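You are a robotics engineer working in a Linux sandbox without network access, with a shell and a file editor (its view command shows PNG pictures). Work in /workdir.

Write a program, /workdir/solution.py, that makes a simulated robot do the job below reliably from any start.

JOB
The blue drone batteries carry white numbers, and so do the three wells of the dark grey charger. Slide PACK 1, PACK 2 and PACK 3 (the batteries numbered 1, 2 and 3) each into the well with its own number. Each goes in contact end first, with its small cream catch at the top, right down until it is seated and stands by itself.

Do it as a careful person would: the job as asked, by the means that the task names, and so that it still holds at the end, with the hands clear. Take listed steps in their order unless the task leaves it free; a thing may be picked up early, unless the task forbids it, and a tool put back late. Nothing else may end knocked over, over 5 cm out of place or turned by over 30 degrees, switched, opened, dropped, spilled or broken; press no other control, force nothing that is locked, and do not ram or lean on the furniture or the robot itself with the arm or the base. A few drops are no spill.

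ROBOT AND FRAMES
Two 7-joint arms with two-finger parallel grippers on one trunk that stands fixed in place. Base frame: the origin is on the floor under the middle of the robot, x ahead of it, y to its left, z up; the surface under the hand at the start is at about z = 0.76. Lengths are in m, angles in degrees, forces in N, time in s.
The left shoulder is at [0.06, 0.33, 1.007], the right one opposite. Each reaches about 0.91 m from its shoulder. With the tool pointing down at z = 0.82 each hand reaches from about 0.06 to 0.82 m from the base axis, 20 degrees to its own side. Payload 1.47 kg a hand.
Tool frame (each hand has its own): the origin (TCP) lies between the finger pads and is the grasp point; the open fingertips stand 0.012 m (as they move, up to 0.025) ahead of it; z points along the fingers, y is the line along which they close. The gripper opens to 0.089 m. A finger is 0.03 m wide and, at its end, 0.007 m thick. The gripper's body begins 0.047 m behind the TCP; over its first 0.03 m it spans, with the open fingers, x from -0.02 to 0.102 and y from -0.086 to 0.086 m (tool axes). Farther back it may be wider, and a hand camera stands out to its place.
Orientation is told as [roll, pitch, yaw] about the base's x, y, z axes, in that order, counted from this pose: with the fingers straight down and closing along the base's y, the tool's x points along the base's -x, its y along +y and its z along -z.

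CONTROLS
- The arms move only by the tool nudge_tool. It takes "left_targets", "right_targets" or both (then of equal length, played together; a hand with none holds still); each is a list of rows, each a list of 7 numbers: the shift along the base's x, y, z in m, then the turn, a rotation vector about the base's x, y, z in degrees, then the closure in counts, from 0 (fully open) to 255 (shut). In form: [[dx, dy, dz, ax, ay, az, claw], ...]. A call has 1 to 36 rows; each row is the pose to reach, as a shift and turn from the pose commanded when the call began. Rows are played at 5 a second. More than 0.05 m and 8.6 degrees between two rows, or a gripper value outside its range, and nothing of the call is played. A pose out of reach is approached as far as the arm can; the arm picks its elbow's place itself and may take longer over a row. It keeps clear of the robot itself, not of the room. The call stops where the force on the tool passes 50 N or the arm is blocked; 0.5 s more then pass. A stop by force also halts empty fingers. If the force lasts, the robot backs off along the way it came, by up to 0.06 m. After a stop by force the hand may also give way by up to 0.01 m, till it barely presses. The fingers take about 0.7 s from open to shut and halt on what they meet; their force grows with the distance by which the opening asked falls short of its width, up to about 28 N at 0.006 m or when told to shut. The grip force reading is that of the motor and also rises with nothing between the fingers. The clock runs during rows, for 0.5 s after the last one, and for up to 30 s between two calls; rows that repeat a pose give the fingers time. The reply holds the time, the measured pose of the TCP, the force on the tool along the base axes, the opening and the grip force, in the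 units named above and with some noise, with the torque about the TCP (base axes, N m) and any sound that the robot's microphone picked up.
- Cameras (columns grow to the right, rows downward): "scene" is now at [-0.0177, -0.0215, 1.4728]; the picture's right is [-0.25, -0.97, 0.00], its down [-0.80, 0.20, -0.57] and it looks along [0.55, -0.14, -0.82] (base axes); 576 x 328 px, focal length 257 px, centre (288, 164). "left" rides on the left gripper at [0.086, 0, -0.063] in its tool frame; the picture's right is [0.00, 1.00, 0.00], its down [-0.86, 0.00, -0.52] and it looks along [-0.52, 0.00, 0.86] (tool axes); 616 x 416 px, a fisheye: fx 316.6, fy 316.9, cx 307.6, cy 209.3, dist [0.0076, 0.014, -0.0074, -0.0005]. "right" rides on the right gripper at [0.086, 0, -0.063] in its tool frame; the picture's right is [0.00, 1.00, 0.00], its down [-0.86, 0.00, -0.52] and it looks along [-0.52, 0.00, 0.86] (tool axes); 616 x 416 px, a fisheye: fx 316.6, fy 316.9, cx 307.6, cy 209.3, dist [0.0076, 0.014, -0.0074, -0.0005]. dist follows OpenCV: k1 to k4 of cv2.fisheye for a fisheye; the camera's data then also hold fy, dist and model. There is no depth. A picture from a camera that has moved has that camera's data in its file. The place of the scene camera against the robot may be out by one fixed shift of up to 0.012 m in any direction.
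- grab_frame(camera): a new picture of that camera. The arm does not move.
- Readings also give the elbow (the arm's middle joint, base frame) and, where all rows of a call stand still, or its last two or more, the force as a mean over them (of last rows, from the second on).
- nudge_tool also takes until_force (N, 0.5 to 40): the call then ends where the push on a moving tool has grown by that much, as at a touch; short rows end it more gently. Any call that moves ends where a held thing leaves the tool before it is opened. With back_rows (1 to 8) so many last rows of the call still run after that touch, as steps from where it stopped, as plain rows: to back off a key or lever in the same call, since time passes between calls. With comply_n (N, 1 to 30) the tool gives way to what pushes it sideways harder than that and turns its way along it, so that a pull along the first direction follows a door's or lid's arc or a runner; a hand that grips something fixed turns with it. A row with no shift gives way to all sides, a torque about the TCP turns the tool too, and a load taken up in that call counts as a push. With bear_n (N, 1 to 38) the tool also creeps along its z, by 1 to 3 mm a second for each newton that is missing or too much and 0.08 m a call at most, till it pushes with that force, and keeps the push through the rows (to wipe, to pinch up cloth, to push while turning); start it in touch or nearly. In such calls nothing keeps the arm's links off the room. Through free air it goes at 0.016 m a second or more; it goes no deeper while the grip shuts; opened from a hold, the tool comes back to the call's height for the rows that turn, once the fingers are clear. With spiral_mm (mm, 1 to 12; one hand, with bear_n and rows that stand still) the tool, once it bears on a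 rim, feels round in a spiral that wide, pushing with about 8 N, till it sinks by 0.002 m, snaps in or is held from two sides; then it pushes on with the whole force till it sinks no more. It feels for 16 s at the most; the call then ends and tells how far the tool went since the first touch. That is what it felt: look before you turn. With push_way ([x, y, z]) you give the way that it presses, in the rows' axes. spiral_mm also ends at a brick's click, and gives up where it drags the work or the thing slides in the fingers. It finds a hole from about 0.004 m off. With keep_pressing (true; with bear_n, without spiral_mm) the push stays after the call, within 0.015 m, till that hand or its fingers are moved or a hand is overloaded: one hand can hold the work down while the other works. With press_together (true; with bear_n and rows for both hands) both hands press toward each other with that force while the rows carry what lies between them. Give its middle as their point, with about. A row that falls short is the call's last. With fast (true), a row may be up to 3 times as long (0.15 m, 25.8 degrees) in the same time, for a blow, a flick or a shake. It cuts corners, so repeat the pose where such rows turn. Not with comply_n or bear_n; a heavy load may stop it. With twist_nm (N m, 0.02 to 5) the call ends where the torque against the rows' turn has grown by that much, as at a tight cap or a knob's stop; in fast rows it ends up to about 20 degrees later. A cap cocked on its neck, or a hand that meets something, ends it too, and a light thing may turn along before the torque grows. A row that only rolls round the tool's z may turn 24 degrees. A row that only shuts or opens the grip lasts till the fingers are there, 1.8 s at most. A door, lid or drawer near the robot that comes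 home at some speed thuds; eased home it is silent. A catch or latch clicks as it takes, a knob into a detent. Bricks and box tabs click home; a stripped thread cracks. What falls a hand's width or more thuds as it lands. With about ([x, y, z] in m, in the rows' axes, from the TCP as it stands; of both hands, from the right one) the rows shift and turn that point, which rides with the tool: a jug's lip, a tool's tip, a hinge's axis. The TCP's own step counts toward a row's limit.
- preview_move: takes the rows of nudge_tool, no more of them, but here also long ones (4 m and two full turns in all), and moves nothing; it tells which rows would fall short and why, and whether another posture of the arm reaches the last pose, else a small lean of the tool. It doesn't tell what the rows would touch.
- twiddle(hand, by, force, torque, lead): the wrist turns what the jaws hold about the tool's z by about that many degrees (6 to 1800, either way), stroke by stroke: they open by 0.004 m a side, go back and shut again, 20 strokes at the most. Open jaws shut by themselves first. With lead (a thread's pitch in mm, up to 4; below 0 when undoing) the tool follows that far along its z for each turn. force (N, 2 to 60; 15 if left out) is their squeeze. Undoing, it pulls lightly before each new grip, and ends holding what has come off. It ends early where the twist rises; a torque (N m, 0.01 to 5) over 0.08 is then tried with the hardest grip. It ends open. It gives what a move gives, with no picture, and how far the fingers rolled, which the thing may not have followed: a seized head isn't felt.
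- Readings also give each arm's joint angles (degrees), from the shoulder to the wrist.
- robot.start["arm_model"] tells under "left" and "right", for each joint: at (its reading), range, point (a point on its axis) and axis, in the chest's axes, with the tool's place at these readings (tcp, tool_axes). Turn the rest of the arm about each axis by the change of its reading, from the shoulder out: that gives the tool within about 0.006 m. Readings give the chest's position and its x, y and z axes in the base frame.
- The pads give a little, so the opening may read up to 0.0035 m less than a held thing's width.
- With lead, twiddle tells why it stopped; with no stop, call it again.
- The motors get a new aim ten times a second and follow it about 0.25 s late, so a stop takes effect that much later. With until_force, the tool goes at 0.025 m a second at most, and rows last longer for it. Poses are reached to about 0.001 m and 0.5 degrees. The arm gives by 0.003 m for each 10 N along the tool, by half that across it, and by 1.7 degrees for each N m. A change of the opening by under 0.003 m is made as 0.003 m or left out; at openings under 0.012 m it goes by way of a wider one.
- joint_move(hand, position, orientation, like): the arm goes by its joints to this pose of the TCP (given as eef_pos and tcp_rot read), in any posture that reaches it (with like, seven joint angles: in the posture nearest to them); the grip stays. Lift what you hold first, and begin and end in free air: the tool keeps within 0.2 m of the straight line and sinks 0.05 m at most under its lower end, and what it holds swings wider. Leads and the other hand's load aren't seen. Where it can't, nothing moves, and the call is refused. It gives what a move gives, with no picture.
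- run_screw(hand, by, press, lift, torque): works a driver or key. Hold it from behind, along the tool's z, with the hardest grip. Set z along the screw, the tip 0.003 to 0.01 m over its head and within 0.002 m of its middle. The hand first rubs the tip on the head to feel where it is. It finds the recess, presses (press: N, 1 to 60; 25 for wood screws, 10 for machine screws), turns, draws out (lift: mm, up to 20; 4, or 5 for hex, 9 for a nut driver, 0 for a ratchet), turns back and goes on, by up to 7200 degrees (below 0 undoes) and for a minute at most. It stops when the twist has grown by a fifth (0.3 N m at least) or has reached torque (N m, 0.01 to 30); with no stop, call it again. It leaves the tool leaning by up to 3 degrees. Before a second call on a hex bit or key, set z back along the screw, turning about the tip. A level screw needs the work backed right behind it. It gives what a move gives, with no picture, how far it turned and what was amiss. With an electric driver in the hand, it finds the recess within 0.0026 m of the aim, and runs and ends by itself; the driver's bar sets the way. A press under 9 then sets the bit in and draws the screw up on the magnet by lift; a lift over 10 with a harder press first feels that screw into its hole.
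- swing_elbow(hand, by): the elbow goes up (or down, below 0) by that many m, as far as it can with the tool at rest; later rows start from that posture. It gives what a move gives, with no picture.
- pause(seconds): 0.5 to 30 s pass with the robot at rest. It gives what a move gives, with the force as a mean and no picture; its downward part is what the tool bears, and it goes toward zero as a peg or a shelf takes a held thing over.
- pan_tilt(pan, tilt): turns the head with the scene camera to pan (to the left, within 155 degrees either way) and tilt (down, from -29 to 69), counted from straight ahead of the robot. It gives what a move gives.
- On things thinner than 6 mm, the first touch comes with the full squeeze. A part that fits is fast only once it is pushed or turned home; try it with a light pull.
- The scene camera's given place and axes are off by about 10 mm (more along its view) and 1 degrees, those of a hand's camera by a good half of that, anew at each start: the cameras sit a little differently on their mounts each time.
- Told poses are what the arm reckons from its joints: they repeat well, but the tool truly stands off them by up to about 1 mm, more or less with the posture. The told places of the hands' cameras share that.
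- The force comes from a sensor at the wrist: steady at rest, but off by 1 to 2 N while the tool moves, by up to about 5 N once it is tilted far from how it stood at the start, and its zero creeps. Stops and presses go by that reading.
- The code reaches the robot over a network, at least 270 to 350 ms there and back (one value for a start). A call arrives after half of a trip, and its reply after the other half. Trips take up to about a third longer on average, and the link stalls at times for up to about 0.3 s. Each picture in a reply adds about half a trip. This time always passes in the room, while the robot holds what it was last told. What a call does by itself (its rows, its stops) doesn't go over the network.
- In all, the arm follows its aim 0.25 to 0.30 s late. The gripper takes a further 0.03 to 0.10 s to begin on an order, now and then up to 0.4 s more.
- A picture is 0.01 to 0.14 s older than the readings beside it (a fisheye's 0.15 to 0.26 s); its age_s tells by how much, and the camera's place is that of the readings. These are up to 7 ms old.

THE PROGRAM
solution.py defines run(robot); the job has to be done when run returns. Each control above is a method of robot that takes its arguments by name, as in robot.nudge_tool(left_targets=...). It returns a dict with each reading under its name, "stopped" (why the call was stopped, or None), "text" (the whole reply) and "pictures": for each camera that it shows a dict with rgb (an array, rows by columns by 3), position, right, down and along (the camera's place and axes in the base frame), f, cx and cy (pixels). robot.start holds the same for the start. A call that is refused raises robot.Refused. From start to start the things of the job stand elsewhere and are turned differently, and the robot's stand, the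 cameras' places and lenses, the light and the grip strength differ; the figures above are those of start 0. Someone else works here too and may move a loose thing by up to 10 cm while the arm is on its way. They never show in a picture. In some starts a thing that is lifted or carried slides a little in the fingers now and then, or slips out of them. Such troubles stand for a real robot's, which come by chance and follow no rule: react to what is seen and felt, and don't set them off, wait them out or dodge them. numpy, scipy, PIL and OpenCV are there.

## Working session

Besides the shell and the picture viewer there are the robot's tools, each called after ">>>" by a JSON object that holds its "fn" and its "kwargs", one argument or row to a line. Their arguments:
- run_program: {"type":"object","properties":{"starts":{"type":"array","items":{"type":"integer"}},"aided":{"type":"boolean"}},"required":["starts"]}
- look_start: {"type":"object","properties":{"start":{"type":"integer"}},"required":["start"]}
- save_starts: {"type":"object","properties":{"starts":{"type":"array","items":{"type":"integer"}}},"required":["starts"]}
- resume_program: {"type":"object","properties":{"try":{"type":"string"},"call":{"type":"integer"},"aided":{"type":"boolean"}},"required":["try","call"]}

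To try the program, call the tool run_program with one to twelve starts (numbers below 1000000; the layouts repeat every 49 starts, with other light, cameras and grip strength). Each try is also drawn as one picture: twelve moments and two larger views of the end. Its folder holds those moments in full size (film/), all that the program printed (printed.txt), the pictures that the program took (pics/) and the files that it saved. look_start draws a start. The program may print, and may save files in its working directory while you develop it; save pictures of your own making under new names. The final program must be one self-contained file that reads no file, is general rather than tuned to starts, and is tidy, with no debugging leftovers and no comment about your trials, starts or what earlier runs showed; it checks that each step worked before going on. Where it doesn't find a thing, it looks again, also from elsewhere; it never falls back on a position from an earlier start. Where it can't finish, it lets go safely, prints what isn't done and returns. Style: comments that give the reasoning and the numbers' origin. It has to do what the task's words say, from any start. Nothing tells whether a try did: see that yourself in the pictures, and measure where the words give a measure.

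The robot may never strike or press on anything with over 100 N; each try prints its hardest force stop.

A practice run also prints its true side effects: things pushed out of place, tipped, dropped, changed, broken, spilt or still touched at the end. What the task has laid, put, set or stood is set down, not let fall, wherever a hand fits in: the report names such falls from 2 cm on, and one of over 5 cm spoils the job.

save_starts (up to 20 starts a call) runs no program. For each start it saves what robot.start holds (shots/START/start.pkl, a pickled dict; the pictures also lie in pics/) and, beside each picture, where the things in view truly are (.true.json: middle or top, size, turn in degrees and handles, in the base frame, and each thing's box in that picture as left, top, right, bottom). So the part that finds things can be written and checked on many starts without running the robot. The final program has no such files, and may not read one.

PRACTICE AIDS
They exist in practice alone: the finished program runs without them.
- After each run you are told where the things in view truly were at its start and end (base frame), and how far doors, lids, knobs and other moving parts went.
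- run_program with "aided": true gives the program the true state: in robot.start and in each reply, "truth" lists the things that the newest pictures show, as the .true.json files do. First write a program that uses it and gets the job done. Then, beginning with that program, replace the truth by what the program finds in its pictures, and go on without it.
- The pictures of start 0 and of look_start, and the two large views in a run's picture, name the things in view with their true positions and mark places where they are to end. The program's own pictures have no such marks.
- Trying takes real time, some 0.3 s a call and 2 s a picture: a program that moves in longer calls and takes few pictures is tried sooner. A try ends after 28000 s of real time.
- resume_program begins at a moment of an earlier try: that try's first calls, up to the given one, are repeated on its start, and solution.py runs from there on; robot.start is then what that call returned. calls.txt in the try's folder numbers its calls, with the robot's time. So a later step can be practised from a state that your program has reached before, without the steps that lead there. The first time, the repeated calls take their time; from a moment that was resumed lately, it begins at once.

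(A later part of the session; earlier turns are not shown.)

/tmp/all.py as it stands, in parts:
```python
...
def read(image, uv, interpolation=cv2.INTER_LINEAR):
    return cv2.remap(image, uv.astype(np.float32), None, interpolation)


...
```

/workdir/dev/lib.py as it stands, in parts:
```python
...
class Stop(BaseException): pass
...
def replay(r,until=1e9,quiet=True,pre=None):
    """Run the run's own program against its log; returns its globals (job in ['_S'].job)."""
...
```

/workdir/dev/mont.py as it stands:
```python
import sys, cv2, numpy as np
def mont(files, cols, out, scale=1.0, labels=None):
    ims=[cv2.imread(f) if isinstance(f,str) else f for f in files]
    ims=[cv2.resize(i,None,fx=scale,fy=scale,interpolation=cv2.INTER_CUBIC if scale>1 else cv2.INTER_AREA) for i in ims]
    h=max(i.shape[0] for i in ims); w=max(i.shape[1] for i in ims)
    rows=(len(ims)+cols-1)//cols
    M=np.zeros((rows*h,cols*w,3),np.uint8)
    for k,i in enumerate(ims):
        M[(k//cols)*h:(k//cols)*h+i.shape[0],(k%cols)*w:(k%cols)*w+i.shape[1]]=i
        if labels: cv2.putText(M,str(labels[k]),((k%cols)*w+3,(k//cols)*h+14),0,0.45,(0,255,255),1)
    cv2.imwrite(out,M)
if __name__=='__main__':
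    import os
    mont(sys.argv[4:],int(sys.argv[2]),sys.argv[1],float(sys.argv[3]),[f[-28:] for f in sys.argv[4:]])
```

```bash
cd /workdir && cat parts/p8* parts/p9*
```

```text
# ---------------------------------------------------------------- grips

PAD = 0.015  # half a finger's width
LEAST_CONTACT = 90  # mm2: a strip 0.003 m high across the pad, or a corner of 0.013 m
HOVER, LOW_HOVER = 0.06, 0.006  # a battery's lower end over the rim: above its neighbours, and just clear
APPROACH = 0.06  # length of the straight move into a grip and out of it
TAKER_PLAY = 0.01  # between battery and pads as the second hand slides on


def ground_under(T):
    """The frame on the table under a lying battery, and the battery's half sizes in it."""
    ground = pose([*T[:2, 3], TABLE], axes(Z, T[:3, 0]))
    return ground, abs(ground[:3, :3].T @ T[:3, :3]) @ PACK


def contact(grips, closing):
    """The mm2 of a pad that lie on the flat of the battery's side, for a grip or a stack."""
    pad = grid(np.arange(-0.014, PAD, 0.002), [0], fingertip(2 * PACK[closing]) - np.arange(0.001, 0.03, 0.002))
    return 4.0 * np.delete(abs(place(grips, pad)) < PACK - 0.0025, closing, -1).all(-1).sum(-1)


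def table_grips(T, relief):
    """Grips from above on a battery lying at T, best first, as (cost, kind, grip, opening).
    Grips of a kind are turned alike. A cost of 1 is about as bad as 1 mm too little room."""
    ground, half = ground_under(T)
    found = []
    for lengthwise in (0, 1):
        width = 2 * half[1 - lengthwise]
        pitch, flip, along, floor = grid(rad(np.arange(-60, 61, 15)), [0, np.pi], np.arange(-0.032, 0.033, 0.004),
                                         [0.0035, 0.006, 0.009, 0.011]).T
        # The fingertip's middle stands at `along`, its lower corner `floor` above the table.
        tips = np.c_[along, 0 * along, floor + PAD * abs(np.sin(pitch))]
        tools = backed(pose(tips, turn(1, pitch) @ turn(2, flip) @ DOWN), fingertip(width))
        tools = pose(R=turn(2, np.pi / 2 * lengthwise)) @ tools
        grips = inv(T) @ ground @ tools
        area = contact(grips, closing_axis(grips[0]))
        for play, price in ((0.007, 0), (0.004, 0.4), (0.0025, 1.2)):
            spheres = carry(tools, hand_spheres(width + 2 * play, fine=True))
            body = spheres[:, :len(BODY)]
            gap = relief.gap(spheres).min(1) if relief else np.full(len(tools), 0.01)
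            cost = (price + 1000 * np.maximum(0, 0.003 - gap) + 100 * np.maximum(0, 0.008 - gap)
                    + np.maximum(0, 240 - area) / 70 + 0.3 * abs(pitch) + 10 * abs(along) + 0.5 * lengthwise)
            for k in np.flatnonzero((area >= LEAST_CONTACT) & ((body[..., 2] - body[..., 3]).min(1) > 0.012) & (cost < 20)):
                found.append((cost[k], (lengthwise, pitch[k], flip[k]), grips[k], width + 2 * play))
    return sorted(found, key=lambda entry: entry[0])


def fit_to_insert(grip):
    """Whether a hand with this grip clears the charger and the batteries beside the well, and
    its camera sees both the battery's face and the rim from high enough to measure them."""
    eye = (grip @ MOUNT)[:3, 3]
    if closing_axis(grip) != 1 or eye[0] < 0 or abs(unit(eye + PACK * X)[2]) < 0.4:
        return False
    spheres = carry(seat(0) @ grip, hand_spheres(span(grip) + 0.007, fine=True))
    for middle, half in CHARGER_BOXES:
        if (norm(np.maximum(0, abs(spheres[:, :3] - middle) - half), axis=1) - spheres[:, 3]).min() < 0.001:
            return False
    return True


def awkwardness(grip):
    """The cost of inserting with a grip. Best is the tool in line with the battery, and the
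    camera on the side of the label, whose print is the easiest to measure."""
    return 1.3 * np.arccos(min(-grip[0, 2], 1)) + 0.7 * ((grip @ MOUNT)[2, 3] > 0)


def side_grip(x, pitch, flip):
    """A grip on the narrow sides with the fingertips 0.014 m past the point x of the long axis."""
    return backed(pose(x * X, turn(1, pitch) @ turn(2, flip) @ DOWN), fingertip(2 * PACK[1]) - 0.014)


# For inserting, the pads' middle line runs 0.011 m below the top of the catch end. For laying
# down, the fingertips stop 0.005 m short of the lower face of the contact half.
END_GRIPS = [side_grip(0.026, pitch, flip) for pitch, flip in grid(rad(np.arange(45, 136, 15)), (0, np.pi))]
FLAT_GRIPS = [backed(side_grip(-0.024, pitch, flip), 0.0095) for pitch, flip in grid((0, np.pi), (0, np.pi))]


def fit_to_pass(given, taken):
    """Whether one hand can slide into the grip `taken` while the other has the grip `given`."""
    giver = carry(given, hand_spheres(span(given) + 0.005, fine=True))
    way = taken @ pose(np.outer([0, -0.02, -0.04], Z))
    taker = carry(way, hand_spheres(span(taken) + 2 * TAKER_PLAY, fine=True)).reshape(3, -1, 4)
    shut = carry(taken, hand_spheres(span(taken), fine=True))
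    return (min(apart(taker, giver).min(), apart(shut, giver)) > 0.005
            and min(apart(taker[:, :len(BODY)], giver).min(), apart(taker, giver[:len(BODY)]).min()) > 0.012)


def resting(grip):
    """How a battery can be set down from a grip: lying if the tool then still points down."""
    lying = min(turn(0, np.pi / 2 * np.arange(4)), key=lambda R: (R @ grip[:3, 2])[2])
    R = lying if (lying @ grip[:3, 2])[2] < -0.4 else seat(0)[:3, :3]
    return pose([0, 0, TABLE + abs(R[2]) @ PACK], R)

# ---------------------------------------------------------------- the job

NUMBERS = (1, 2, 3)
PASSING, RELAYING = 1.5, 6  # what a hand-over and a stop on the table add to a plan's cost
CLOSE = (0.18, 0.23, 0.29)  # camera heights from which a digit spans 10 px or more
STATION_SHIFTS = np.array([(0, 0, 0), (0.06, 0.07, -0.02), (-0.04, -0.07, 0.02), (0.1, -0.05, 0), (0, 0.12, -0.04)])
# A well leaves 0.0012 m of play each way. Front to back is tried first: the camera judges it least well.
PROBES = np.array([(0, 0), (0, 1), (0, -1), (0, 2), (0, -2), (1, 0), (-1, 0), (0, 3), (0, -3)]) * 0.0016


class Job(Rig):
    def __init__(self, robot):
        super().__init__(robot)
        self.packs, self.charger, self.wells, self.seated = [], None, None, set()
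        self.fallen = {}  # batteries that may lie any way up, with the place to look first
        self.bumps = []  # tool poses on the way to which a finger met something
        self.surveys = 0

    # ------------------------------------------------------------ finding things

    def filled(self):
        return [self.wells[number] for number in self.seated]

    def rolls(self):
        return range(4) if self.fallen else (0,)

    def take_stock(self):
        """Survey the table, each time from other stations, and note what lies on it."""
        if self.surveys == len(STATION_SHIFTS):
            raise Setback("the table has been searched from all stations")
        views = self.survey(STATION_SHIFTS[self.surveys])
        if not self.surveys:
            cameras = calibrate(views)
            for arm in self.arms:
                arm.mount, arm.error = cameras[arm.hand]
        self.surveys += 1
        self.chart(views)
        self.packs = find_packs(views, self.rolls())
        self.charger = find_charger(views, self.filled())

    def check_charger(self, arms):
        """Measure the charger from close by, and read its wells if that has not been done."""
        for heights in (CLOSE, CLOSE[1:], (0.35,)) if self.charger is not None else ():
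            views, _ = self.inspect(self.charger @ pose(-0.02 * Y), heights, arms)
            found = find_charger(views, self.filled())
            if found is not None:
                self.charger = level(found)
                self.wells = self.wells or read_wells(views, found)
                if self.wells:
                    return views
        self.charger = None
        raise Setback("the charger or its numbers cannot be made out")

    def find(self, number):
        """Look closely at the likeliest batteries until this one is seen. Returns its pose and
        the relief round it."""
        for _ in range(8):
            spots = [p for p in self.packs if p.number == number or (p.number is None and p.looks < 2)]
            if not spots:
                break
            spot = max(spots, key=lambda p: (p.number == number, -p.looks, p.lead(number)))
            # A second look is from higher up, which also shows a battery that has been moved.
            views, depths = self.inspect(ground_under(spot.T)[0] @ pose(2 * PACK * Z), CLOSE[min(spot.looks, 2):], self.arms)
            spot.looks += 1
            if spot.looks >= 2:
                self.packs.remove(spot)
            for pack in find_packs(views, self.rolls()):
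                self.enter(pack, spot)
                if pack.number == number and distance(pack.T, spot.T) < 0.05:
                    return pack, Relief(depths, *ground_under(pack.T))
        self.packs = None
        raise Setback(f"battery {number} is not where it was looked for")

    def enter(self, pack, spot):
        """Put a battery seen from close by on the list, in place of what was known of it."""
        best = max(pack.digits, key=pack.digits.get)
        if pack.digits[best] > 0.7 and pack.lead(best) > 0.07:
            pack.number = best
        elif self.fallen and pack.T[2, 2] < 0.5:
            pack.number = list(self.fallen)[-1]  # only one that has fallen can have turned over
        same = [p for p in self.packs + [spot] if distance(p.T, pack.T) < 0.02]
        pack.number = pack.number or next((p.number for p in same if p.number), None)
        pack.looks = 0 if pack.number else max((p.looks for p in same), default=0)
        self.packs = [p for p in self.packs if p not in same and (p.number is None or p.number != pack.number)] + [pack]

    def find_dropped(self, number):
        """See whether a battery that left the hand stands in its well; else note where to look."""
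        where, self.fallen[number] = self.fallen[number], None
        if norm(where[:2] - self.charger[:2, 3]) < 0.15:
            views = self.check_charger(self.arms)
            if stands_in(views, self.charger @ seat(self.wells[number]), number):
                return self.note_seated(number)
        spot = Pack(pose([*where[:2], TABLE + PACK[2]]), 0, [])
        spot.number, spot.looks = number, 1
        self.packs.append(spot)

    # ------------------------------------------------------------ planning

    def insertions(self, arm, grip, number):
        """Postures over a well from which the arm can insert with this grip."""
        T = self.charger @ seat(self.wells[number]) @ grip
        poses = [raised(T, WELL_DEPTH + HOVER), raised(T, WELL_DEPTH), T]
        return [(cost + awkwardness(grip), q) for cost, q in self.reach(arm, poses)] if fit_to_insert(grip) else []

    def takings(self, arm, number):
        """The grips in which the arm could take a battery over and insert it, best first."""
        found = [(cost, grip) for grip in END_GRIPS for cost, _ in self.insertions(arm, grip, number)[:1]]
        return sorted(found, key=lambda entry: entry[0])

    def plan_pick(self, T, relief, number, takings):
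        """The cheapest way to pick up a battery at T and bring it home, or None."""
        best, reaches, finishes = None, {}, {}
        for price, kind, grip, opening in table_grips(T, relief):
            if best and price > best.cost:
                break
            tool = T @ grip
            price += 4 * sum(distance(tool, b) < 0.01 and norm(offset(tool, b)[1]) < rad(20) for b in self.bumps)
            for arm in self.arms:
                key = arm, kind, round(grip[0, 3] / 0.008)
                if key not in reaches:
                    reaches[key] = self.reach(arm, [raised(tool, APPROACH), tool])
                if not reaches[key] or (best and price + reaches[key][0][0] > best.cost):
                    continue
                if key not in finishes:
                    direct = [cost for cost, _ in self.insertions(arm, grip, number)[:1]]
                    passed = (PASSING + cost for cost, taken in takings[self.other(arm)] if fit_to_pass(grip, taken))
                    finishes[key] = min(direct + [next(passed, RELAYING), RELAYING])
                cost = price + reaches[key][0][0] + finishes[key]
                if not best or cost < best.cost:
                    best = SimpleNamespace(cost=cost, arm=arm, grip=grip, opening=opening, finish=finishes[key])
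        return best

    def plan_meeting(self, giver, taken):
        """A place in the air where both hands can hold the battery: low, over bare table and
        near its way to the well. Returns the cost and the postures of giver and taker, or None."""
        taker, count = self.other(giver), 30000
        places = pose(self.random.uniform([0.3, -0.45, TABLE + 0.07], [0.85, 0.45, TABLE + 0.28], (count, 3)),
                      Rotation.from_quat(self.random.normal(size=(count, 4))).as_matrix())
        for arm, grip in ((giver, giver.grip), (taker, taken)):
            tools = places @ grip
            places = places[(arm.stretch(tools) < 0.66) & (arm.stretch(tools) > 0.25) & (tools[:, 2, 2] < 0.2)
                            & (tools[:, 1, 2] * arm.side < 0.4)]
        for grip in (giver.grip, backed(giver.grip, APPROACH), taken, backed(taken, APPROACH)):
            places = places[self.space.gap(carry(places @ grip, hand_spheres(0.05))).min(1) > MARGIN]
        at = places[:, :3, 3]
        prices = (10 * (at[:, 2] - TABLE) + 25 * np.maximum(0, 0.08 - self.space.bare(at))
                  + norm(at - giver.T[:3, 3], axis=1) + norm(at - self.charger[:3, 3], axis=1))
        found = []
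        for k in np.argsort(prices)[:400]:
            if len(found) > 12:
                break
            give, take = places[k] @ giver.grip, places[k] @ taken
            giving = self.reach(giver, [give, backed(give, APPROACH)])
            taking = self.reach(taker, [backed(take, APPROACH), take]) if giving else []
            for (a, p), (b, q) in itertools.product(giving[:9:3], taking[:9:3]):
                one, two = giver.spheres(p, BODY), taker.spheres(taker.follow(q[None], take)[0][0], BODY)
                if min(apart(one[:len(LINKS)], two), apart(one, two[:len(LINKS)])) > 0.035:
                    found.append((prices[k] + a + b, p, q))
                    break
        return min(found, key=lambda entry: entry[0], default=None)

    # ------------------------------------------------------------ handling

    def pick(self, number):
        pack, relief = self.find(number)
        plan = self.plan_pick(pack.T, relief, number, {arm: self.takings(arm, number) for arm in self.arms})
        if plan is None:
            raise Setback(f"no hand can get at battery {number}")
        arm, tool = plan.arm, pack.T @ plan.grip
        self.work_at(arm, self.reach(arm, [raised(tool, APPROACH), tool]))
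        self.set_opening(arm, plan.opening)
        # Someone may have moved it meanwhile; this picture also takes out the arm's own error.
        view = self.look(arm)
        T, share = fit_lying([view], pack.T, 10)
        if share < 0.5 or distance(T, pack.T) > 0.006 or norm(offset(T, pack.T)[1]) > rad(5):
            raise Setback(f"battery {number} no longer lies as it did")
        tool = arm.T @ inv(view.tool) @ T @ plan.grip
        self.slide(arm, raised(tool, 0.03))
        if not self.slide(arm, tool, 0.002, until_force=4):
            self.slide(arm, raised(arm.T, 0.0015))  # off whatever a finger has landed on
        grip = inv(T) @ raised(T @ plan.grip, arm.T[2, 3] - tool[2, 3])
        view = self.look(arm)
        seen = fit_edges(pack_sights(view.tool @ inv(grip), view, number), view.tool @ inv(grip), [0.0015] * 3 + [rad(1)] * 3, 6)[0]
        if pack_contrast(view, seen[None], number)[0] > 0.45:  # it lies between the fingers
            if contact(grip, closing_axis(grip)) < LEAST_CONTACT or not self.grasp(arm, grip):
                self.set_opening(arm, plan.opening)
        if arm.grip is None:
            self.bumps.append(pack.T @ plan.grip)
        else:
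            self.packs.remove(pack)
            self.fallen.pop(number, None)
        self.slide(arm, raised(arm.T, APPROACH), 0.01)
        if arm.grip is None:
            raise Setback(f"the fingers did not get round battery {number}")

    def measure_grip(self, arm, number):
        """See how the battery sits in the fingers now. Returns the view and the grip as seen;
        the grip on record changes only for a slide, so that small errors do not add up."""
        view = self.look(arm)
        held, slid = fit_held(view, view.tool @ inv(arm.grip), arm.grip, number)
        seen = arm.grip if held is None else inv(held) @ view.tool
        if slid:
            arm.grip = seen
        return view, seen

    def hand_over(self, giver, number, grips):
        """Pass the battery to the other hand, in one of these grips. Returns False if there is no way to."""
        taker = self.other(giver)
        fitting = [grip for grip in grips if fit_to_pass(giver.grip, grip)]
        for taken in fitting[:4]:
            if plan := self.plan_meeting(giver, taken):
                break
        else:
            return False
        _, giving, taking = plan
        planned = giver.grip
        self.work_at(giver, [(0, giving)])
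        self.measure_grip(giver, number)
        if not fit_to_pass(giver.grip, taken):
            raise Setback("the battery has slid too far for the other hand's grip")
        self.slide(giver, giver.T @ inv(planned) @ giver.grip)
        self.set_opening(taker, span(taken) + 2 * TAKER_PLAY)
        self.go(taker, [(0, taking)])
        held = giver.T @ inv(giver.grip)
        for back in (0.03, 0):  # the nearer the camera, the better it measures
            view = self.look(taker)
            seen, _ = fit_held(view, held, giver.grip, number, (-0.003, 0, 0.003))
            held = held if seen is None else seen
            if not self.slide(taker, backed(taker.T @ inv(view.tool) @ held @ taken, back), 0.004, until_force=5):
                break
        else:
            if self.grasp(taker, taken):
                self.release(giver, 0.005)
                self.slide(giver, backed(giver.T, APPROACH))
                return True
        self.set_opening(taker, span(taken) + 2 * TAKER_PLAY)
        self.slide(taker, backed(taker.T, APPROACH))
        raise Setback("the second hand did not get hold of the battery")

    def lay_down(self, arm, number, for_good=False):
        """Set the battery down on bare table; unless for good, where it can best be taken again."""
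        # On its end it would stand too unsteadily; the other hand can lay it flat, or pass it back.
        if resting(arm.grip)[2, 0] > 0.5 and self.hand_over(arm, number, FLAT_GRIPS):
            return
        takings = {} if for_good else {a: self.takings(a, number) for a in self.arms}
        spots = self.space.centres[::Space.SHAPE[2]]
        spots = self.random.permutation(spots[self.space.bare(spots) >= min(0.065, self.space.clearing.max())])
        prices = 2 * norm(spots - arm.T[:3, 3], axis=1) + 30 * np.maximum(0, 0.1 - self.space.bare(spots))
        found = []
        for k in np.argsort(prices + self.random.uniform(0, 1.5, len(spots)))[:300]:
            T = pose([*spots[k, :2], 0], turn(2, self.random.uniform(0, 2 * np.pi))) @ resting(arm.grip)
            options = self.reach(arm, [raised(T @ arm.grip, APPROACH), T @ arm.grip])
            if options:
                plan = None if for_good else self.plan_pick(T, None, number, takings)
                found.append((prices[k] + options[0][0] + (plan.cost if plan else 20), T, options))
                if len(found) >= 15:
                    break
        if not found:
            raise Setback("no room to set the battery down")
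        _, T, options = min(found, key=lambda entry: entry[0])
        self.work_at(arm, options)
        tool = T @ self.measure_grip(arm, number)[1]
        self.slide(arm, raised(tool, 0.012), 0.01)
        self.slide(arm, raised(tool, -0.004), 0.0015, until_force=3)
        self.release(arm, 0.005)
        self.slide(arm, raised(arm.T, APPROACH))
        self.space.stamp(corners(T))
        self.space.update()
        pack = Pack(T, 1, [])
        pack.number = number
        self.packs = (self.packs or []) + [pack]
        if T[2, 2] < 0.5:
            self.fallen[number] = None

    def line_up(self, arm, number):
        """Bring the battery's lower end just over its well. Returns the tool's pose for the
        seated battery, or None if the battery has swung so far that the arm must come anew.
        One picture shows both battery and charger, so the camera's and the arm's errors drop out."""
        for _ in range(5):
            view, grip = self.measure_grip(arm, number)
            clear = view.without([corners(view.tool @ inv(grip))])
            charger, share = fit_charger([clear], self.charger, self.filled(), 10, self.wells)
            if share < 0.5:
                self.withdraw(arm)
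                self.check_charger([arm])
                raise Setback("the charger no longer stands as it did")
            self.charger = level(charger)
            home = arm.T @ inv(view.tool) @ charger @ seat(self.wells[number]) @ grip
            if not fit_to_insert(grip) or norm(offset(arm.T, home)[1]) > rad(10):
                arm.grip = grip
                return None
            end = inv(grip) @ pose(-PACK * X)
            miss = norm((home @ end - arm.T @ end)[:2, 3])
            height = (arm.T @ end - home @ end)[2, 3] - WELL_DEPTH
            if miss < 0.001 and height < LOW_HOVER + 0.002:
                break
            self.slide(arm, raised(home, WELL_DEPTH + (max(height, LOW_HOVER) if miss > 0.006 else LOW_HOVER)), 0.01)
        return home

    def withdraw(self, arm):
        lowest = corners(arm.T @ inv(arm.grip))[:, 2].min()
        self.slide(arm, raised(arm.T, max(0, RIM + HOVER - lowest)), 0.01)

    def lower(self, arm, home):
        """Feel for the well's mouth, then slide the battery down until the floor stops it.
        Returns whether it got there. Slow rows keep the force low, as a stop comes 0.3 s late."""
        for shift in PROBES:
            T = pose(self.charger[:3, :2] @ shift) @ home
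            self.slide(arm, raised(T, WELL_DEPTH + 0.003))
            self.slide(arm, raised(T, WELL_DEPTH - 0.007), 0.0012, until_force=4)
            if arm.T[2, 3] - home[2, 3] < WELL_DEPTH - 0.0045:
                break
            self.slide(arm, raised(T, WELL_DEPTH + 0.003))
        else:
            return False
        for force in (5, 12):  # harder only if it rubs on the way
            self.slide(arm, raised(T, -0.005), 0.002, until_force=force)
            if arm.T[2, 3] - home[2, 3] < 0.003:
                return True
        return False

    def insert(self, arm, number, options):
        self.work_at(arm, options)
        home = self.line_up(arm, number)
        if home is None or not self.lower(arm, home):
            self.withdraw(arm)
            raise Setback(f"battery {number} has swung in the fingers, or does not go into its well")
        self.release(arm)
        self.slide(arm, raised(arm.T, APPROACH), 0.01)
        if not stands_in([self.look(arm)], self.charger @ seat(self.wells[number]), number):
            self.slide(arm, raised(arm.T, WELL_DEPTH))
            raise Dropped(arm)
        self.note_seated(number)

    def note_seated(self, number):
        self.seated.add(number)
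        self.fallen.pop(number, None)
        self.space.stamp(place(self.charger @ seat(self.wells[number]), grid(*[np.linspace(-1, 1, 9)] * 3) * PACK))
        self.space.update()

    # ------------------------------------------------------------ the course of the job

    def advance(self, number):
        """Do the next thing that brings this battery nearer to its well."""
        arm = self.holder()
        if arm is None:
            if self.packs is None or self.charger is None:
                self.take_stock()
            if self.wells is None:
                self.check_charger(self.arms)
            if self.fallen.get(number) is not None:
                self.find_dropped(number)
            if number not in self.seated:
                self.pick(number)
        elif self.charger is None:
            self.lay_down(arm, number, for_good=True)
        elif options := self.insertions(arm, arm.grip, number):
            self.insert(arm, number, options)
        elif not self.hand_over(arm, number, [grip for _, grip in self.takings(self.other(arm), number)]):
            self.lay_down(arm, number)

    def deliver(self, number):
        setbacks = 0
        for _ in range(16):
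            if number in self.seated or setbacks > 5:
                break
            try:
                self.advance(number)
            except Setback as setback:
                print(f"battery {number}: {setback}")
                setbacks += 1
                if isinstance(setback, Dropped):
                    self.fallen[number] = setback.arm.T[:3, 3]
                elif isinstance(setback, Blocked) and not self.holder():
                    self.packs = None  # the map is out of date
        while self.holder():
            self.lay_down(self.holder(), number, for_good=True)

    def work(self):
        for arm in self.arms:  # over everything on the table, before any of it has been seen
            self.slide(arm, raised(arm.T, max(0, TABLE + 0.38 - arm.T[2, 3])), 0.03)
        for number in NUMBERS * 2:  # one that could not be got at may be free once the others are in
            self.deliver(number)
        for arm in self.arms:
            self.park(arm)


def run(robot):
    job = Job(robot)
    try:
        job.work()
    except Setback as setback:
        print(f"stopped: {setback}")
    missing = [number for number in NUMBERS if number not in job.seated]
    print(f"not done: batteries {missing} are not in their wells" if missing else "all three batteries are seated")
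```

```bash
cd /workdir && cat dev/hooks.py dev/lib.py dev/show.sh dev/build.sh dev/ed.py; ls runs | tail -20; ls shots | wc -l; df -h /workdir | tail -1
```

```text
# ================================================================ DEV HOOKS
import pickle as _pk, time as _tm, traceback as _tb
np.set_printoptions(precision=4, suppress=True, linewidth=200, legacy="1.25")
_S = SimpleNamespace(t=0.0, log=[], truth=None, job=None)
def _slim(r):
    r = dict(r)
    r["pictures"] = {c: {**p, "rgb": None} for c, p in (r.get("pictures") or {}).items()}
    return r
class _Proxy:
    def __init__(s, robot):
        s._r = robot; s.start = robot.start; s.Refused = robot.Refused; _S.log.append(("start", {}, _slim(robot.start)))
    def __getattr__(s, name):
        def f(**kw):
            try: r = getattr(s._r, name)(**kw)
            except s.Refused as e:
                _S.log.append((name, kw, str(e))); _p("REFUSED", name, str(e)[:200]); raise
            _S.log.append((name, kw, _slim(r))); _S.t = r.get("time", _S.t) or _S.t
            if r.get("truth"): _S.truth = r["truth"]
            if r.get("stopped"): _p("  stop:", name, str(r["stopped"])[11:75], [r.get(h + "_wrist_force") for h in ("left", "right")])
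            for l in r.get("text", "").split("\n"):
                if "sound" in l or "heard" in l or "spiral" in l: _p("  text:", l[:200])
            return r
        return f
_S.lines = []
def _p(*a): _S.lines.append(" ".join([f"[{len(_S.log) - 1:3d} {_S.t:4.0f}]", *map(str, a)]).replace("array", ""))
def _yaw(T): return round(float(deg(np.arctan2(T[1, 0], T[0, 0]))), 1)
def _g(g): return f"p{(g[:3,3]*1e3).round(1)} z{g[:3,2].round(2)} x{g[:3,0].round(2)}"
def _wrap(owner, name, before=None, after=None):
    old = getattr(owner, name) if not isinstance(owner, dict) else owner[name]
    def new(*a, **k):
        if before: before(*a, **k)
        t = _tm.process_time(); r = old(*a, **k); _S.dt = round(_tm.process_time() - t, 1)
        if after: after(r, *a, **k)
        return r
    if isinstance(owner, dict): owner[name] = new
    else: setattr(owner, name, new)
_G = globals()
def _pk_s(p): b = max(p.digits, key=p.digits.get); return f"({p.T[0,3]:.3f},{p.T[1,3]:.3f},{_yaw(p.T)},up{p.T[2,2]:.0f} s{p.score:.2f} #{b} {p.digits[b]:.2f}+{p.lead(b):.2f})"
_wrap(_G, "find_packs", after=lambda r, *a: _p("packs", *[_pk_s(p) for p in r]))
_wrap(_G, "find_charger", after=lambda r, *a: _p("charger", None if r is None else (r[:3, 3], _yaw(r))))
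_wrap(_G, "read_wells", after=lambda r, *a: _p("wells", r))
_wrap(_G, "calibrate", after=lambda r, *a: _p("calib", *[(h, ((inv(MOUNT) @ m)[:3, 3] * 1e3).round(1), (e[:3] * 1e3).round(1), deg(e[3:]).round(2)) for h, (m, e) in r.items()]))
def _fe(r, *a, **k): _S.share = round(float(r[1]), 2); _S.fit = r[0]
_wrap(_G, "fit_edges", after=_fe)
def _ec(r, v, d, p, w):
    if len(p) == 1: _S.sc.append(round(float(r[0]), 2))
_wrap(_G, "edge_contrast", after=_ec)
def _pc(r, v, poses, *a):
    import sys
    if sys._getframe(2).f_code.co_name == "pick": _p("  between", round(float(r[0]), 2), ((inv(poses[0]) @ v.tool)[:3, 3] * 1e3).round(1))
_wrap(_G, "pack_contrast", after=_pc)
_S.sc = []
_wrap(_G, "fit_held", before=lambda *a: setattr(_S, "sc", []), after=lambda r, v, E, *a, **k: _p("  held", v.hand, "SLID" if r[1] else "", _S.sc[0], max(_S.sc), None if r[0] is None else [(x * s).round(1) for x, s in zip(offset(np.eye(4), inv(E) @ r[0]), (1e3, 57.3))]))
_wrap(_G, "stands_in", after=lambda r, v, T, n: _p("  stands", n, r, _S.share, ((inv(T) @ _S.fit)[:3, 3] * 1e3).round(1)))
def _fl(r, views, T, reach):
    if len(views) == 1 and reach == 10: _p("  pregrasp", round(r[1], 2), ((inv(T) @ r[0])[:3, 3] * 1e3).round(1), round(_yaw(inv(T) @ r[0]), 1))
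_wrap(_G, "fit_lying", after=_fl)
def _fc(r, views, T, filled, reach, wells=None):
    if wells: _p("  chfit", round(r[1], 2), ((inv(T) @ r[0])[:3, 3] * 1e3).round(1), _yaw(inv(T) @ r[0]))
_wrap(_G, "fit_charger", after=_fc)
_wrap(Rig, "route", after=lambda r, s, arm, goal: (r is None or len(r) > 3 or _S.dt > 1.5) and _p("  route", arm.hand, None if r is None else len(r), _S.dt, "s"))
def _sw(r, s, arm, q, halvings=4):
    if abs(arm.q - q).max() > rad(8): _p("  posture off", arm.hand, deg(arm.q - q).round(), deg(q).round())
_wrap(Rig, "swing", after=_sw)
_wrap(Rig, "inspect", after=lambda r, s, T, h, arms: _p("inspected", r[0][0].hand, T[:2, 3].round(3), "eye", (r[0][0].T[:3, 3] - T[:3, 3]).round(2), _S.dt, "s"))
_wrap(Rig, "grasp", after=lambda r, s, arm, g: _p("  grasp", arm.hand, r, arm.opening))
def _pp(r, s, T, relief, n, tk):
    if relief: _p("plan", n, r and f"{r.arm.hand} cost {r.cost:.1f} fin {r.finish:.1f} open {r.opening:.4f} {_g(r.grip)} gap {1e3 * relief.gap(carry(inv(ground_under(T)[0]) @ T @ r.grip, hand_spheres(r.opening, True))).min():.1f}", "takings", {a.hand: [round(float(c), 1) for c, _ in t[:2]] for a, t in tk.items()}, _S.dt, "s")
_wrap(Job, "plan_pick", after=_pp)
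_wrap(Job, "plan_meeting", after=lambda r, s, g, tk: _p("meeting", _g(tk), r and (round(r[0], 1), (g.tool(r[1]) @ inv(g.grip))[:3, 3].round(2)), _S.dt, "s"))
_wrap(Job, "lay_down", after=lambda r, s, *a, **k: _p("laid down", s.packs[-1].T[:2, 3], _yaw(s.packs[-1].T), _S.dt, "s"))
_wrap(Job, "insert", before=lambda s, arm, n, o: _p("insert", n, arm.hand, _g(arm.grip), round(o[0][0], 1)))
_wrap(Job, "lower", after=lambda r, s, arm, home: _p("  lowered", r, ((arm.T - home)[:3, 3] * 1e3).round(1), "F", _S.log[-1][2].get(arm.hand + "_wrist_force")))
_wrap(Job, "work", before=lambda s: setattr(_S, "job", s))
def _tag(r, s, arm): r.at = len(_S.log) - 1
_wrap(Rig, "look", after=_tag)
def _vs(v): return [_vs(x) for x in v] if isinstance(v, list) else dict(at=v.at, hand=v.hand, opening=v.opening, error=v.error, tool=v.tool, robot=v.robot, free=cv2.imencode(".png", v.free, [cv2.IMWRITE_PNG_COMPRESSION, 6])[1])
_S.cases = []
def _rec(name, only=None):
    def f(r, v, *a, **k):
        if only is None or only(v, *a): _S.cases.append((name, len(_S.log) - 1, _vs(v), copy.deepcopy(a), k, [(p.T, p.score, p.digits) for p in r] if name == "find_packs" else r))
    _wrap(_G, name, after=f)
for _n in ("fit_held", "stands_in", "find_packs", "find_charger", "read_wells"): _rec(_n)
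_rec("fit_lying", lambda v, T, reach: len(v) == 1 and reach == 10)
_rec("fit_charger", lambda v, T, f, r, w=None: bool(w))
class _Abort(Exception): pass
_S.setbacks = 0
def _sb(s, *a):
    Exception.__init__(s, *a); _S.setbacks += 1; _p("SETBACK", *a)
    if _S.setbacks > _LIMIT or _S.t > 900: raise _Abort("dev limit")
_LIMIT = 5
Setback.__init__ = _sb
_run = run
def run(robot):
    try: _run(_Proxy(robot))
    except _Abort: print("ABORTED")
    except Exception: print(_tb.format_exc())
    finally:
        _p("end")
        if type(robot).__name__ == "Replay": print(*_S.lines, sep="\n")
        else: open("dev.txt", "w").write("\n".join(_S.lines) + "\n"); _pk.dump(_S.log, open("log.pkl", "wb")); _pk.dump(_S.cases, open("cases.pkl", "wb"))
import sys,glob,pickle,time
sys.path.insert(0,'/workdir/dev')
from mont import mont
_src=''.join(open(f).read() for f in sorted(glob.glob('/workdir/parts/p*.py')))
open('/tmp/all.py','w').write(_src)
exec(compile(_src,'/tmp/all.py','exec'))
np.set_printoptions(precision=4,suppress=True,linewidth=160)
def oldviews(run,tag=None,cal=None):
    L=pickle.load(open(f'/workdir/runs/{run}/log.pkl','rb'));V=[]
    for l in L:
        if l['cam']=='scene' or (tag and l['tag']!=tag): V.append(None);continue
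        v=View(l['pic'],l['cam'],l['st'][l['cam']+'_width'],cal[l['cam']][1] if cal else np.zeros(6));v.l=l
        if cal: v.mask_fingers(cal[l['cam']][0])
        V.append(v)
    return [v for v in V if v] if tag else V
def draw(view,T,model,scale=3,box=None,img=None,col=(0,0,255),gamma=0.7):
    if img is None:
        img=(255*(view.rgb[...,::-1]/255)**gamma).astype(np.uint8);img=cv2.resize(img,None,fx=scale,fy=scale,interpolation=cv2.INTER_CUBIC)
    for u in view.project(place(T,model[:,:3])): cv2.circle(img,tuple(int(round(c)) for c in (u+0.5)*scale-0.5),1,col,-1)
    if box is not None:
        c=view.project(place(T,model[:,:3])).mean(0)*scale;x=int(np.clip(c[0]-box[0]/2,0,img.shape[1]-box[0]));y=int(np.clip(c[1]-box[1]/2,0,img.shape[0]-box[1]));return img[y:y+box[1],x:x+box[0]]
    return img
def rundir(r): return glob.glob(f'/workdir/runs/{int(r):03d}_*')[0] if not isinstance(r,str) else glob.glob(f'/workdir/runs/{r}*')[0]
_LOGS={}
def getlog(r):
    if r not in _LOGS:
        if len(_LOGS)>2: _LOGS.clear()
        _LOGS[r]=L=pickle.load(open(rundir(r)+'/log.pkl','rb'))
        fs=[f for f in sorted(glob.glob(rundir(r)+'/pics/*.png'),key=lambda f:int(f.split('/')[-1].split('_')[0])) if '/000_' not in f]
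        gs=[l for l in L if l[0]=='grab_frame']
        for l,f in zip(gs[::-1],fs[::-1]): l[2]['pictures'][l[1]['camera']]['rgb']=f
    return _LOGS[r]
def fat(rep):
    rep=dict(rep);rep['pictures']={c:{**p,'rgb':p['rgb'] and cv2.imread(p['rgb'])[...,::-1].copy()} for c,p in rep['pictures'].items()};return rep
def mkview(r,d):
    if isinstance(d,list): return [mkview(r,x) for x in d]
    rep=fat(getlog(r)[d['at']][2]);v=View(rep['pictures'][d['hand']],d['hand'],d['opening'],d['error']);v.tool=d['tool'];v.robot=d['robot'];v.free=cv2.imdecode(d['free'],0);v.at=d['at'];v.truth=rep.get('truth');return v
def cases(r,name=None,at=None):
    for c in pickle.load(open(rundir(r)+'/cases.pkl','rb')):
        if (name is None or c[0]==name) and (at is None or c[1] in at): yield SimpleNamespace(name=c[0],at=c[1],v=mkview(r,c[2]),a=c[3],k=c[4],r=c[5],run=r)
def pic(r,at):
    while getlog(r)[at][0]!='grab_frame': at-=1
    return list(fat(getlog(r)[at][2])['pictures'].values())[0]['rgb'][...,::-1]
class Stop(BaseException): pass
class Replay:
    replay=True
    class Refused(Exception): pass
    def __init__(s,r,until=1e9): s.L=getlog(r);s.i=0;s.start=fat(s.L[0][2]);s.until=until
    def __getattr__(s,name):
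        def f(**kw):
            s.i+=1
            if s.i>s.until or s.i>=len(s.L): raise Stop()
            n,k,rep=s.L[s.i]
            if n!=name: print('DIVERGED',s.i,n,name);raise Stop()
            if isinstance(rep,str): raise s.Refused(rep)
            return fat(rep)
        return f
def replay(r,until=1e9,quiet=True,pre=None):
    """Run the run's own program against its log; returns its globals (job in ['_S'].job)."""
    import io,contextlib
    src=open(rundir(r)+'/solution.py').read().split('# ================================================================ DEV HOOKS')[0]+open('/workdir/dev/hooks.py').read()
    G={};open('/tmp/rep.py','w').write(src);exec(compile(src,'/tmp/rep.py','exec'),G);G['_LIMIT']=99
    if pre: pre(G)
    with contextlib.redirect_stdout(io.StringIO()) if quiet else contextlib.nullcontext():
        try: G['run'](Replay(r,until))
        except Stop: pass
    return G
def zoom(view,marks,scale=3,box=(600,600),gamma=0.7):
    img=(255*(view.rgb[...,::-1]/255)**gamma).astype(np.uint8);img=cv2.resize(img,None,fx=scale,fy=scale,interpolation=cv2.INTER_CUBIC)
    cs,_=cv2.findContours(cv2.resize(view.free,None,fx=scale,fy=scale,interpolation=0),cv2.RETR_LIST,cv2.CHAIN_APPROX_SIMPLE);cv2.drawContours(img,cs,-1,(255,128,0),1)
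    for T,m,col in marks: draw(view,T,m,scale,None,img,col)
    if box is None: return img
    c=view.project(place(marks[0][0],marks[0][1][:,:3])).mean(0)*scale;x=int(np.clip(c[0]-box[0]/2,0,img.shape[1]-box[0]));y=int(np.clip(c[1]-box[1]/2,0,img.shape[0]-box[1]));return img[y:y+box[1],x:x+box[0]]
#!/bin/bash
# show.sh run start [from to]
grep -v "chfit 0.[6-9]\|chfit 1.0\|lowered True\|grasp .* True\|meeting.*(\|calib\|] charger ((\|wells {\|posture off\|held [a-z]*  0\.[6-9]\|pregrasp 0.[789]\|between 0.[6-9]\|stands . True" /workdir/runs/$(printf %03d $1)_start$2/dev.txt | awk -v a=${3:-0} -v b=${4:-9999} '{n=substr($0,2,3)+0; if(n>=a&&n<=b)print}' | sed 's/  */ /g; s/-0\. /0 /g; s/ takings.*} / /; s/stop: nudge_tool/stop/; s/the force on the tool changed by as much a.*\[\[/until [[/' | cut -c1-${W:-190}
#!/bin/bash
cd /workdir; cat parts/p*.py > solution.py; [ "$1" = final ] || cat dev/hooks.py >> solution.py; python -m py_compile solution.py && wc -l solution.py
def sub(f,a,b):
    import glob
    f=glob.glob(f'/workdir/parts/{f}*')[0]
    s=open(f).read();assert s.count(a)==1,(f,a,s.count(a));open(f,'w').write(s.replace(a,b))
def cut(f,a,b,new):
    import glob
    f=glob.glob(f'/workdir/parts/{f}*')[0]
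    s=open(f).read();assert s.count(a)==1,(f,a,s.count(a));i=s.index(a);j=s.index(b,i+1) if b else len(s);open(f,'w').write(s[:i]+new+s[j:])
007_start0
008_start0
009_start0
010_start16
011_start16
012_start1
012_start10
012_start16
013_start0
013_start11
013_start12
013_start2
013_start3
013_start39
013_start4
013_start5
013_start6
013_start7
013_start8
013_start9
49
/dev/vda        252G  2.4G   79G   3% /
```

```bash
cd /workdir && for s in 2 6 12 11; do echo "== $s"; dev/show.sh 13 $s | tail -22; done
```

```text
== 2
[ 95 178] SETBACK no free way for the right arm
[ 95 178] route right None 0.7 s
[ 95 178] route right None 0.7 s
[ 95 178] route right None 0.9 s
[ 95 178] route right None 0.7 s
[ 95 178] SETBACK no free way for the right arm
[ 95 178] route right None 0.5 s
[ 95 178] route right None 0.5 s
[ 95 178] route right None 0.7 s
[ 95 178] route right None 0.7 s
[ 95 178] SETBACK no free way for the right arm
[ 95 178] route right None 0.5 s
[ 95 178] route right None 0.5 s
[ 95 178] route right None 0.7 s
[ 95 178] route right None 0.7 s
[ 95 178] SETBACK no free way for the right arm
[ 95 178] route right None 0.5 s
[ 95 178] route right None 0.6 s
[ 95 178] route right None 0.4 s
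[ 95 178] route right None 0.7 s
[ 95 178] SETBACK no free way for the right arm
[ 95 178] end
== 6
[124 208] plan 1 right cost 7.4 fin 6.0 open 0.0880 p[ 0. -4.5 14.7] z[0 0.26 -0.97] x[0. 0.97 0.26] gap 3.5 0.2 s
[137 244] stop row 12 (right hand): until [[0.7, -0.1, -1.3], [0.0, 0.0, -0.2]]
[140 249] laid down [ 0.55 -0.77] -23.6 6.7 s
[148 258] inspected right [ 0.55 -0.77] eye [-0.01 -0.01 0.18] 1.9 s
[148 258] packs (0.550,-0.770,-23.2,up1 s0.85 #1 0.95+0.20)
[148 258] plan 1 right cost 9.3 fin 6.0 open 0.0880 p[ 0. 3.1 15.7] z[0 -0.87 -0.5 ] x[ 0. -0.5 0.87] gap 3.1 0.3 s
[158 283] route right None 0.4 s
[158 283] route right None 0.3 s
[158 283] route right None 0.4 s
[158 283] route right None 0.5 s
[158 283] SETBACK no free way for the right arm
[158 283] route right None 0.3 s
[158 283] route right None 0.4 s
[158 283] route right None 0.3 s
[158 283] route right None 0.4 s
[158 283] SETBACK no free way for the right arm
[158 283] route right None 0.4 s
[158 283] route right None 0.3 s
[158 283] route right None 0.4 s
[158 283] route right None 0.4 s
[158 283] SETBACK no free way for the right arm
[158 283] end
== 12
[117 212] route left None 1.7 s
[117 212] route left None 2.1 s
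[117 212] SETBACK no free way for the left arm
[117 212] insert 1 left p[36.4 0. 0. ] z[-1. 0. -0.] x[ 0. 0 -1.] 0.8
[117 212] route left None 1.8 s
[117 212] route left None 1.8 s
[117 212] route left None 1.6 s
[117 212] route left None 1.7 s
[117 212] SETBACK no free way for the left arm
[117 212] insert 1 left p[36.4 0. 0. ] z[-1. 0. -0.] x[ 0. 0 -1.] 0.8
[117 212] route left None 1.5 s
[117 212] route left None 1.6 s
[117 212] route left None 1.8 s
[117 212] route left None 2.0 s
[117 212] SETBACK no free way for the left arm
[117 212] insert 1 left p[36.4 0. 0. ] z[-1. 0. -0.] x[ 0. 0 -1.] 0.8
[117 212] route left None 1.7 s
[117 212] route left None 1.7 s
[117 212] route left None 1.7 s
[117 212] route left None 1.9 s
[117 212] SETBACK no free way for the left arm
[117 212] end
== 11
[ 62 101] packs (0.835,-0.150,124.0,up1 s0.74 #1 0.94+0.20) (0.871,-0.408,-138.1,up1 s0.79 #3 0.73+0.09)
[ 62 101] plan 1 right cost 8.0 fin 6.0 open 0.0880 p[ 0. 4.7 16.6] z[0 -0.5 -0.87] x[ 0. -0.87 0.5 ] gap 3.8 0.2 s
[ 70 119] SETBACK no room to set the battery down
[ 77 134] laid down [0.65 0.2 ] 125.7 1.4 s
[ 85 143] inspected right [0.65 0.2 ] eye [0.02 0.01 0.18] 1.9 s
[ 85 143] packs (0.649,0.202,125.6,up1 s0.85 #1 0.95+0.19)
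[ 85 143] plan 1 left cost 2.9 fin 2.0 open 0.0490 p[-12. 0 23.9] z[0 0. -1.] x[-1. 0. 0.] gap 3.9 0.5 s
[109 194] insert 1 right p[36.4 0. 0. ] z[-1. 0. -0.] x[ 0. 0 -1.] 0.3
[118 213] stop row 15 (right hand): until [[-0.2, 0.3, 0.2], [0.3, -0.5, 0.3]]
[122 219] stands 1 False 0.73 [-3.1 0.9 1.3]
[123 221] SETBACK the battery left the right hand
[133 238] inspected left [0.594 0.056] eye [0.02 0.01 0.18] 2.0 s
[140 248] inspected left [0.746 0.411] eye [ 0.02 0 0.18] 1.9 s
[140 248] packs (0.784,0.236,128.7,up1 s0.90 #4 0.96+0.29) (0.745,0.409,112.9,up1 s0.86 #3 0.96+0.19)
[149 266] inspected right [ 0.872 -0.41 ] eye [-0.01 0.02 0.18] 1.7 s
[149 266] packs (0.870,-0.412,-137.0,up1 s0.85 #2 0.95+0.18)
[149 266] plan 2 right cost 8.9 fin 6.0 open 0.0880 p[ 0. -0.3 16.9] z[0 0.71 -0.71] x[0. 0.71 0.71] gap 3.1 0.4 s
[157 284] SETBACK no room to set the battery down
[157 284] SETBACK no room to set the battery down
[157 284] SETBACK no room to set the battery down
[157 284] SETBACK no room to set the battery down
[157 284] end
```

```bash
cd /workdir && dev/show.sh 13 2 | head -14; dev/show.sh 13 12 | sed -n 1,22p; cat > /tmp/a.py <<'E'
exec(open('/workdir/dev/lib.py').read())
import pickle
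for r,u in (('013_start2',95),('013_start6',158),('013_start12',117),('013_start11',157)):
    t=time.time()
    def pre(G):
        old=G['Rig'].route
        def route(s,arm,goal):
            r_=old(s,arm,goal)
            if r_ is None and len(G['_S'].log)-1>=u: G['goal']=goal;G['arm']=arm;raise Stop()
            return r_
        G['Rig'].route=route
    G=replay(r,u,pre=pre);job=G['_S'].job
    st=dict(space=job.space.__dict__,arms=[a.__dict__ for a in job.arms],goal=G.get('goal'),charger=job.charger,wells=job.wells,seated=job.seated,packs=[p.__dict__ for p in job.packs or []])
    pickle.dump(st,open(f'/tmp/st_{r}.pkl','wb'));print(r,len(G['_S'].log),time.time()-t)
E
timeout 560 python /tmp/a.py
```

```text
[ 44 62] packs (0.822,0.065,84.2,up1 s0.93 #4 0.96+0.24) (0.838,-0.079,-58.7,up1 s0.91 #3 0.88+0.08) (0.627,-0.656,-53.2,up1 s0.85 #3 0.89+0.02) (0.426,-0.455,177.4,up1 s0.75 #2 0.77+0.02)
[ 52 83] inspected right [0.562 0.073] eye [ 0.02 -0.01 0.18] 2.0 s
[ 59 94] inspected right [ 0.627 -0.656] eye [-0.02 -0.01 0.18] 1.9 s
[ 59 94] packs (0.625,-0.659,-53.6,up1 s0.64 #1 0.89+0.17)
[ 59 94] plan 1 right cost 7.5 fin 6.0 open 0.0490 p[ 4. 0 25.9] z[0 0. -1.] x[ 1. 0 -0.] gap 4.0 0.4 s
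[ 72 137] stop row 12 (right hand): until [[0.1, 0.0, -0.4], [0.0, 0.3, 0.5]]
[ 75 142] laid down [ 0.52 -0.81] 147.2 14.2 s
[ 83 152] inspected right [ 0.52 -0.81] eye [0.01 0.01 0.18] 2.0 s
[ 83 152] packs (0.522,-0.811,147.2,up1 s0.72 #1 0.95+0.22)
[ 83 152] plan 1 right cost 17.8 fin 6.0 open 0.0490 p[33.2 0 19.2] z[-0.87 0. -0.5 ] x[-0.5 0 0.87] gap -4.7 0.9 s
[ 83 152] route right None 0.5 s
[ 83 152] route right None 0.6 s
[ 83 152] route right None 0.5 s
[ 85 159] REFUSED joint_move it found no way there; nothing moved
[ 45 68] packs (0.721,-0.089,84.1,up1 s0.92 #4 0.96+0.23) (0.826,-0.038,71.6,up1 s0.89 #3 0.88+0.03) (0.404,-0.607,174.3,up1 s0.87 #3 0.89+0.02) (0.326,-0.605,177.8,up1 s0.88 #2 0.86+0.01)
[ 52 87] inspected right [ 0.462 -0.08 ] eye [ 0.02 -0.01 0.18] 2.0 s
[ 59 98] inspected right [ 0.404 -0.607] eye [0.01 0.02 0.18] 1.7 s
[ 59 98] packs (0.403,-0.607,174.6,up1 s0.83 #1 0.96+0.22) (0.327,-0.605,178.0,up1 s0.68 #2 0.71+0.13)
[ 59 98] plan 1 right cost 3.4 fin 2.0 open 0.0490 p[-28. 0 20.9] z[0 0. -1.] x[-1. 0. 0.] gap 3.0 0.2 s
[ 62 105] pregrasp 0.4 [ 1.5 -1.7 0. ] 5.0
[ 62 105] SETBACK battery 1 no longer lies as it did
[ 70 115] inspected right [ 0.403 -0.607] eye [0.01 0.02 0.18] 1.9 s
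[ 70 115] packs (0.439,-0.605,173.5,up1 s0.82 #1 0.95+0.21) (0.327,-0.605,177.9,up1 s0.63 #2 0.66+0.13)
[ 70 115] plan 1 right cost 6.4 fin 6.0 open 0.0490 p[10.3 0. 21.5] z[-0.26 0 -0.97] x[-0.97 0. 0.26] gap 6.3 0.7 s
[ 78 134] route right None 1.1 s
[ 80 141] held right SLID 0.8 0.92 [([-0.3, -0.2, -3.4]), ([-0.2, -0.9, -0.2])]
[ 82 147] stop row 12 (right hand): until [[0.0, 0.1, 0.2], [-0.5, 0.9, -0.1]]
[ 85 152] laid down [ 0.41 -0.38] 11.1 3.0 s
[ 93 161] inspected right [ 0.41 -0.38] eye [0 -0.02 0.18] 2.1 s
[ 93 161] packs (0.409,-0.381,11.2,up1 s0.90 #1 0.95+0.22)
[ 93 161] plan 1 right cost 2.6 fin 2.0 open 0.0490 p[-16. 0. 23.9] z[ 0. 0 -1.] x[-1. 0 -0.] gap 5.8 0.9 s
[103 184] held right 0.58 0.6 [([ 0.8, -0.2, -0.7]), ([-0.3, 0.4, -0.3])]
[116 209] insert 1 left p[36.4 0. 0. ] z[-1. 0. -0.] x[ 0. 0 -1.] 0.8
[117 212] route left None 1.7 s
[117 212] route left None 1.7 s
[117 212] route left None 1.7 s
013_start2 96 55.04726052284241
013_start6 159 59.62845039367676
013_start12 118 30.82021141052246
013_start11 158 31.703437328338623
```

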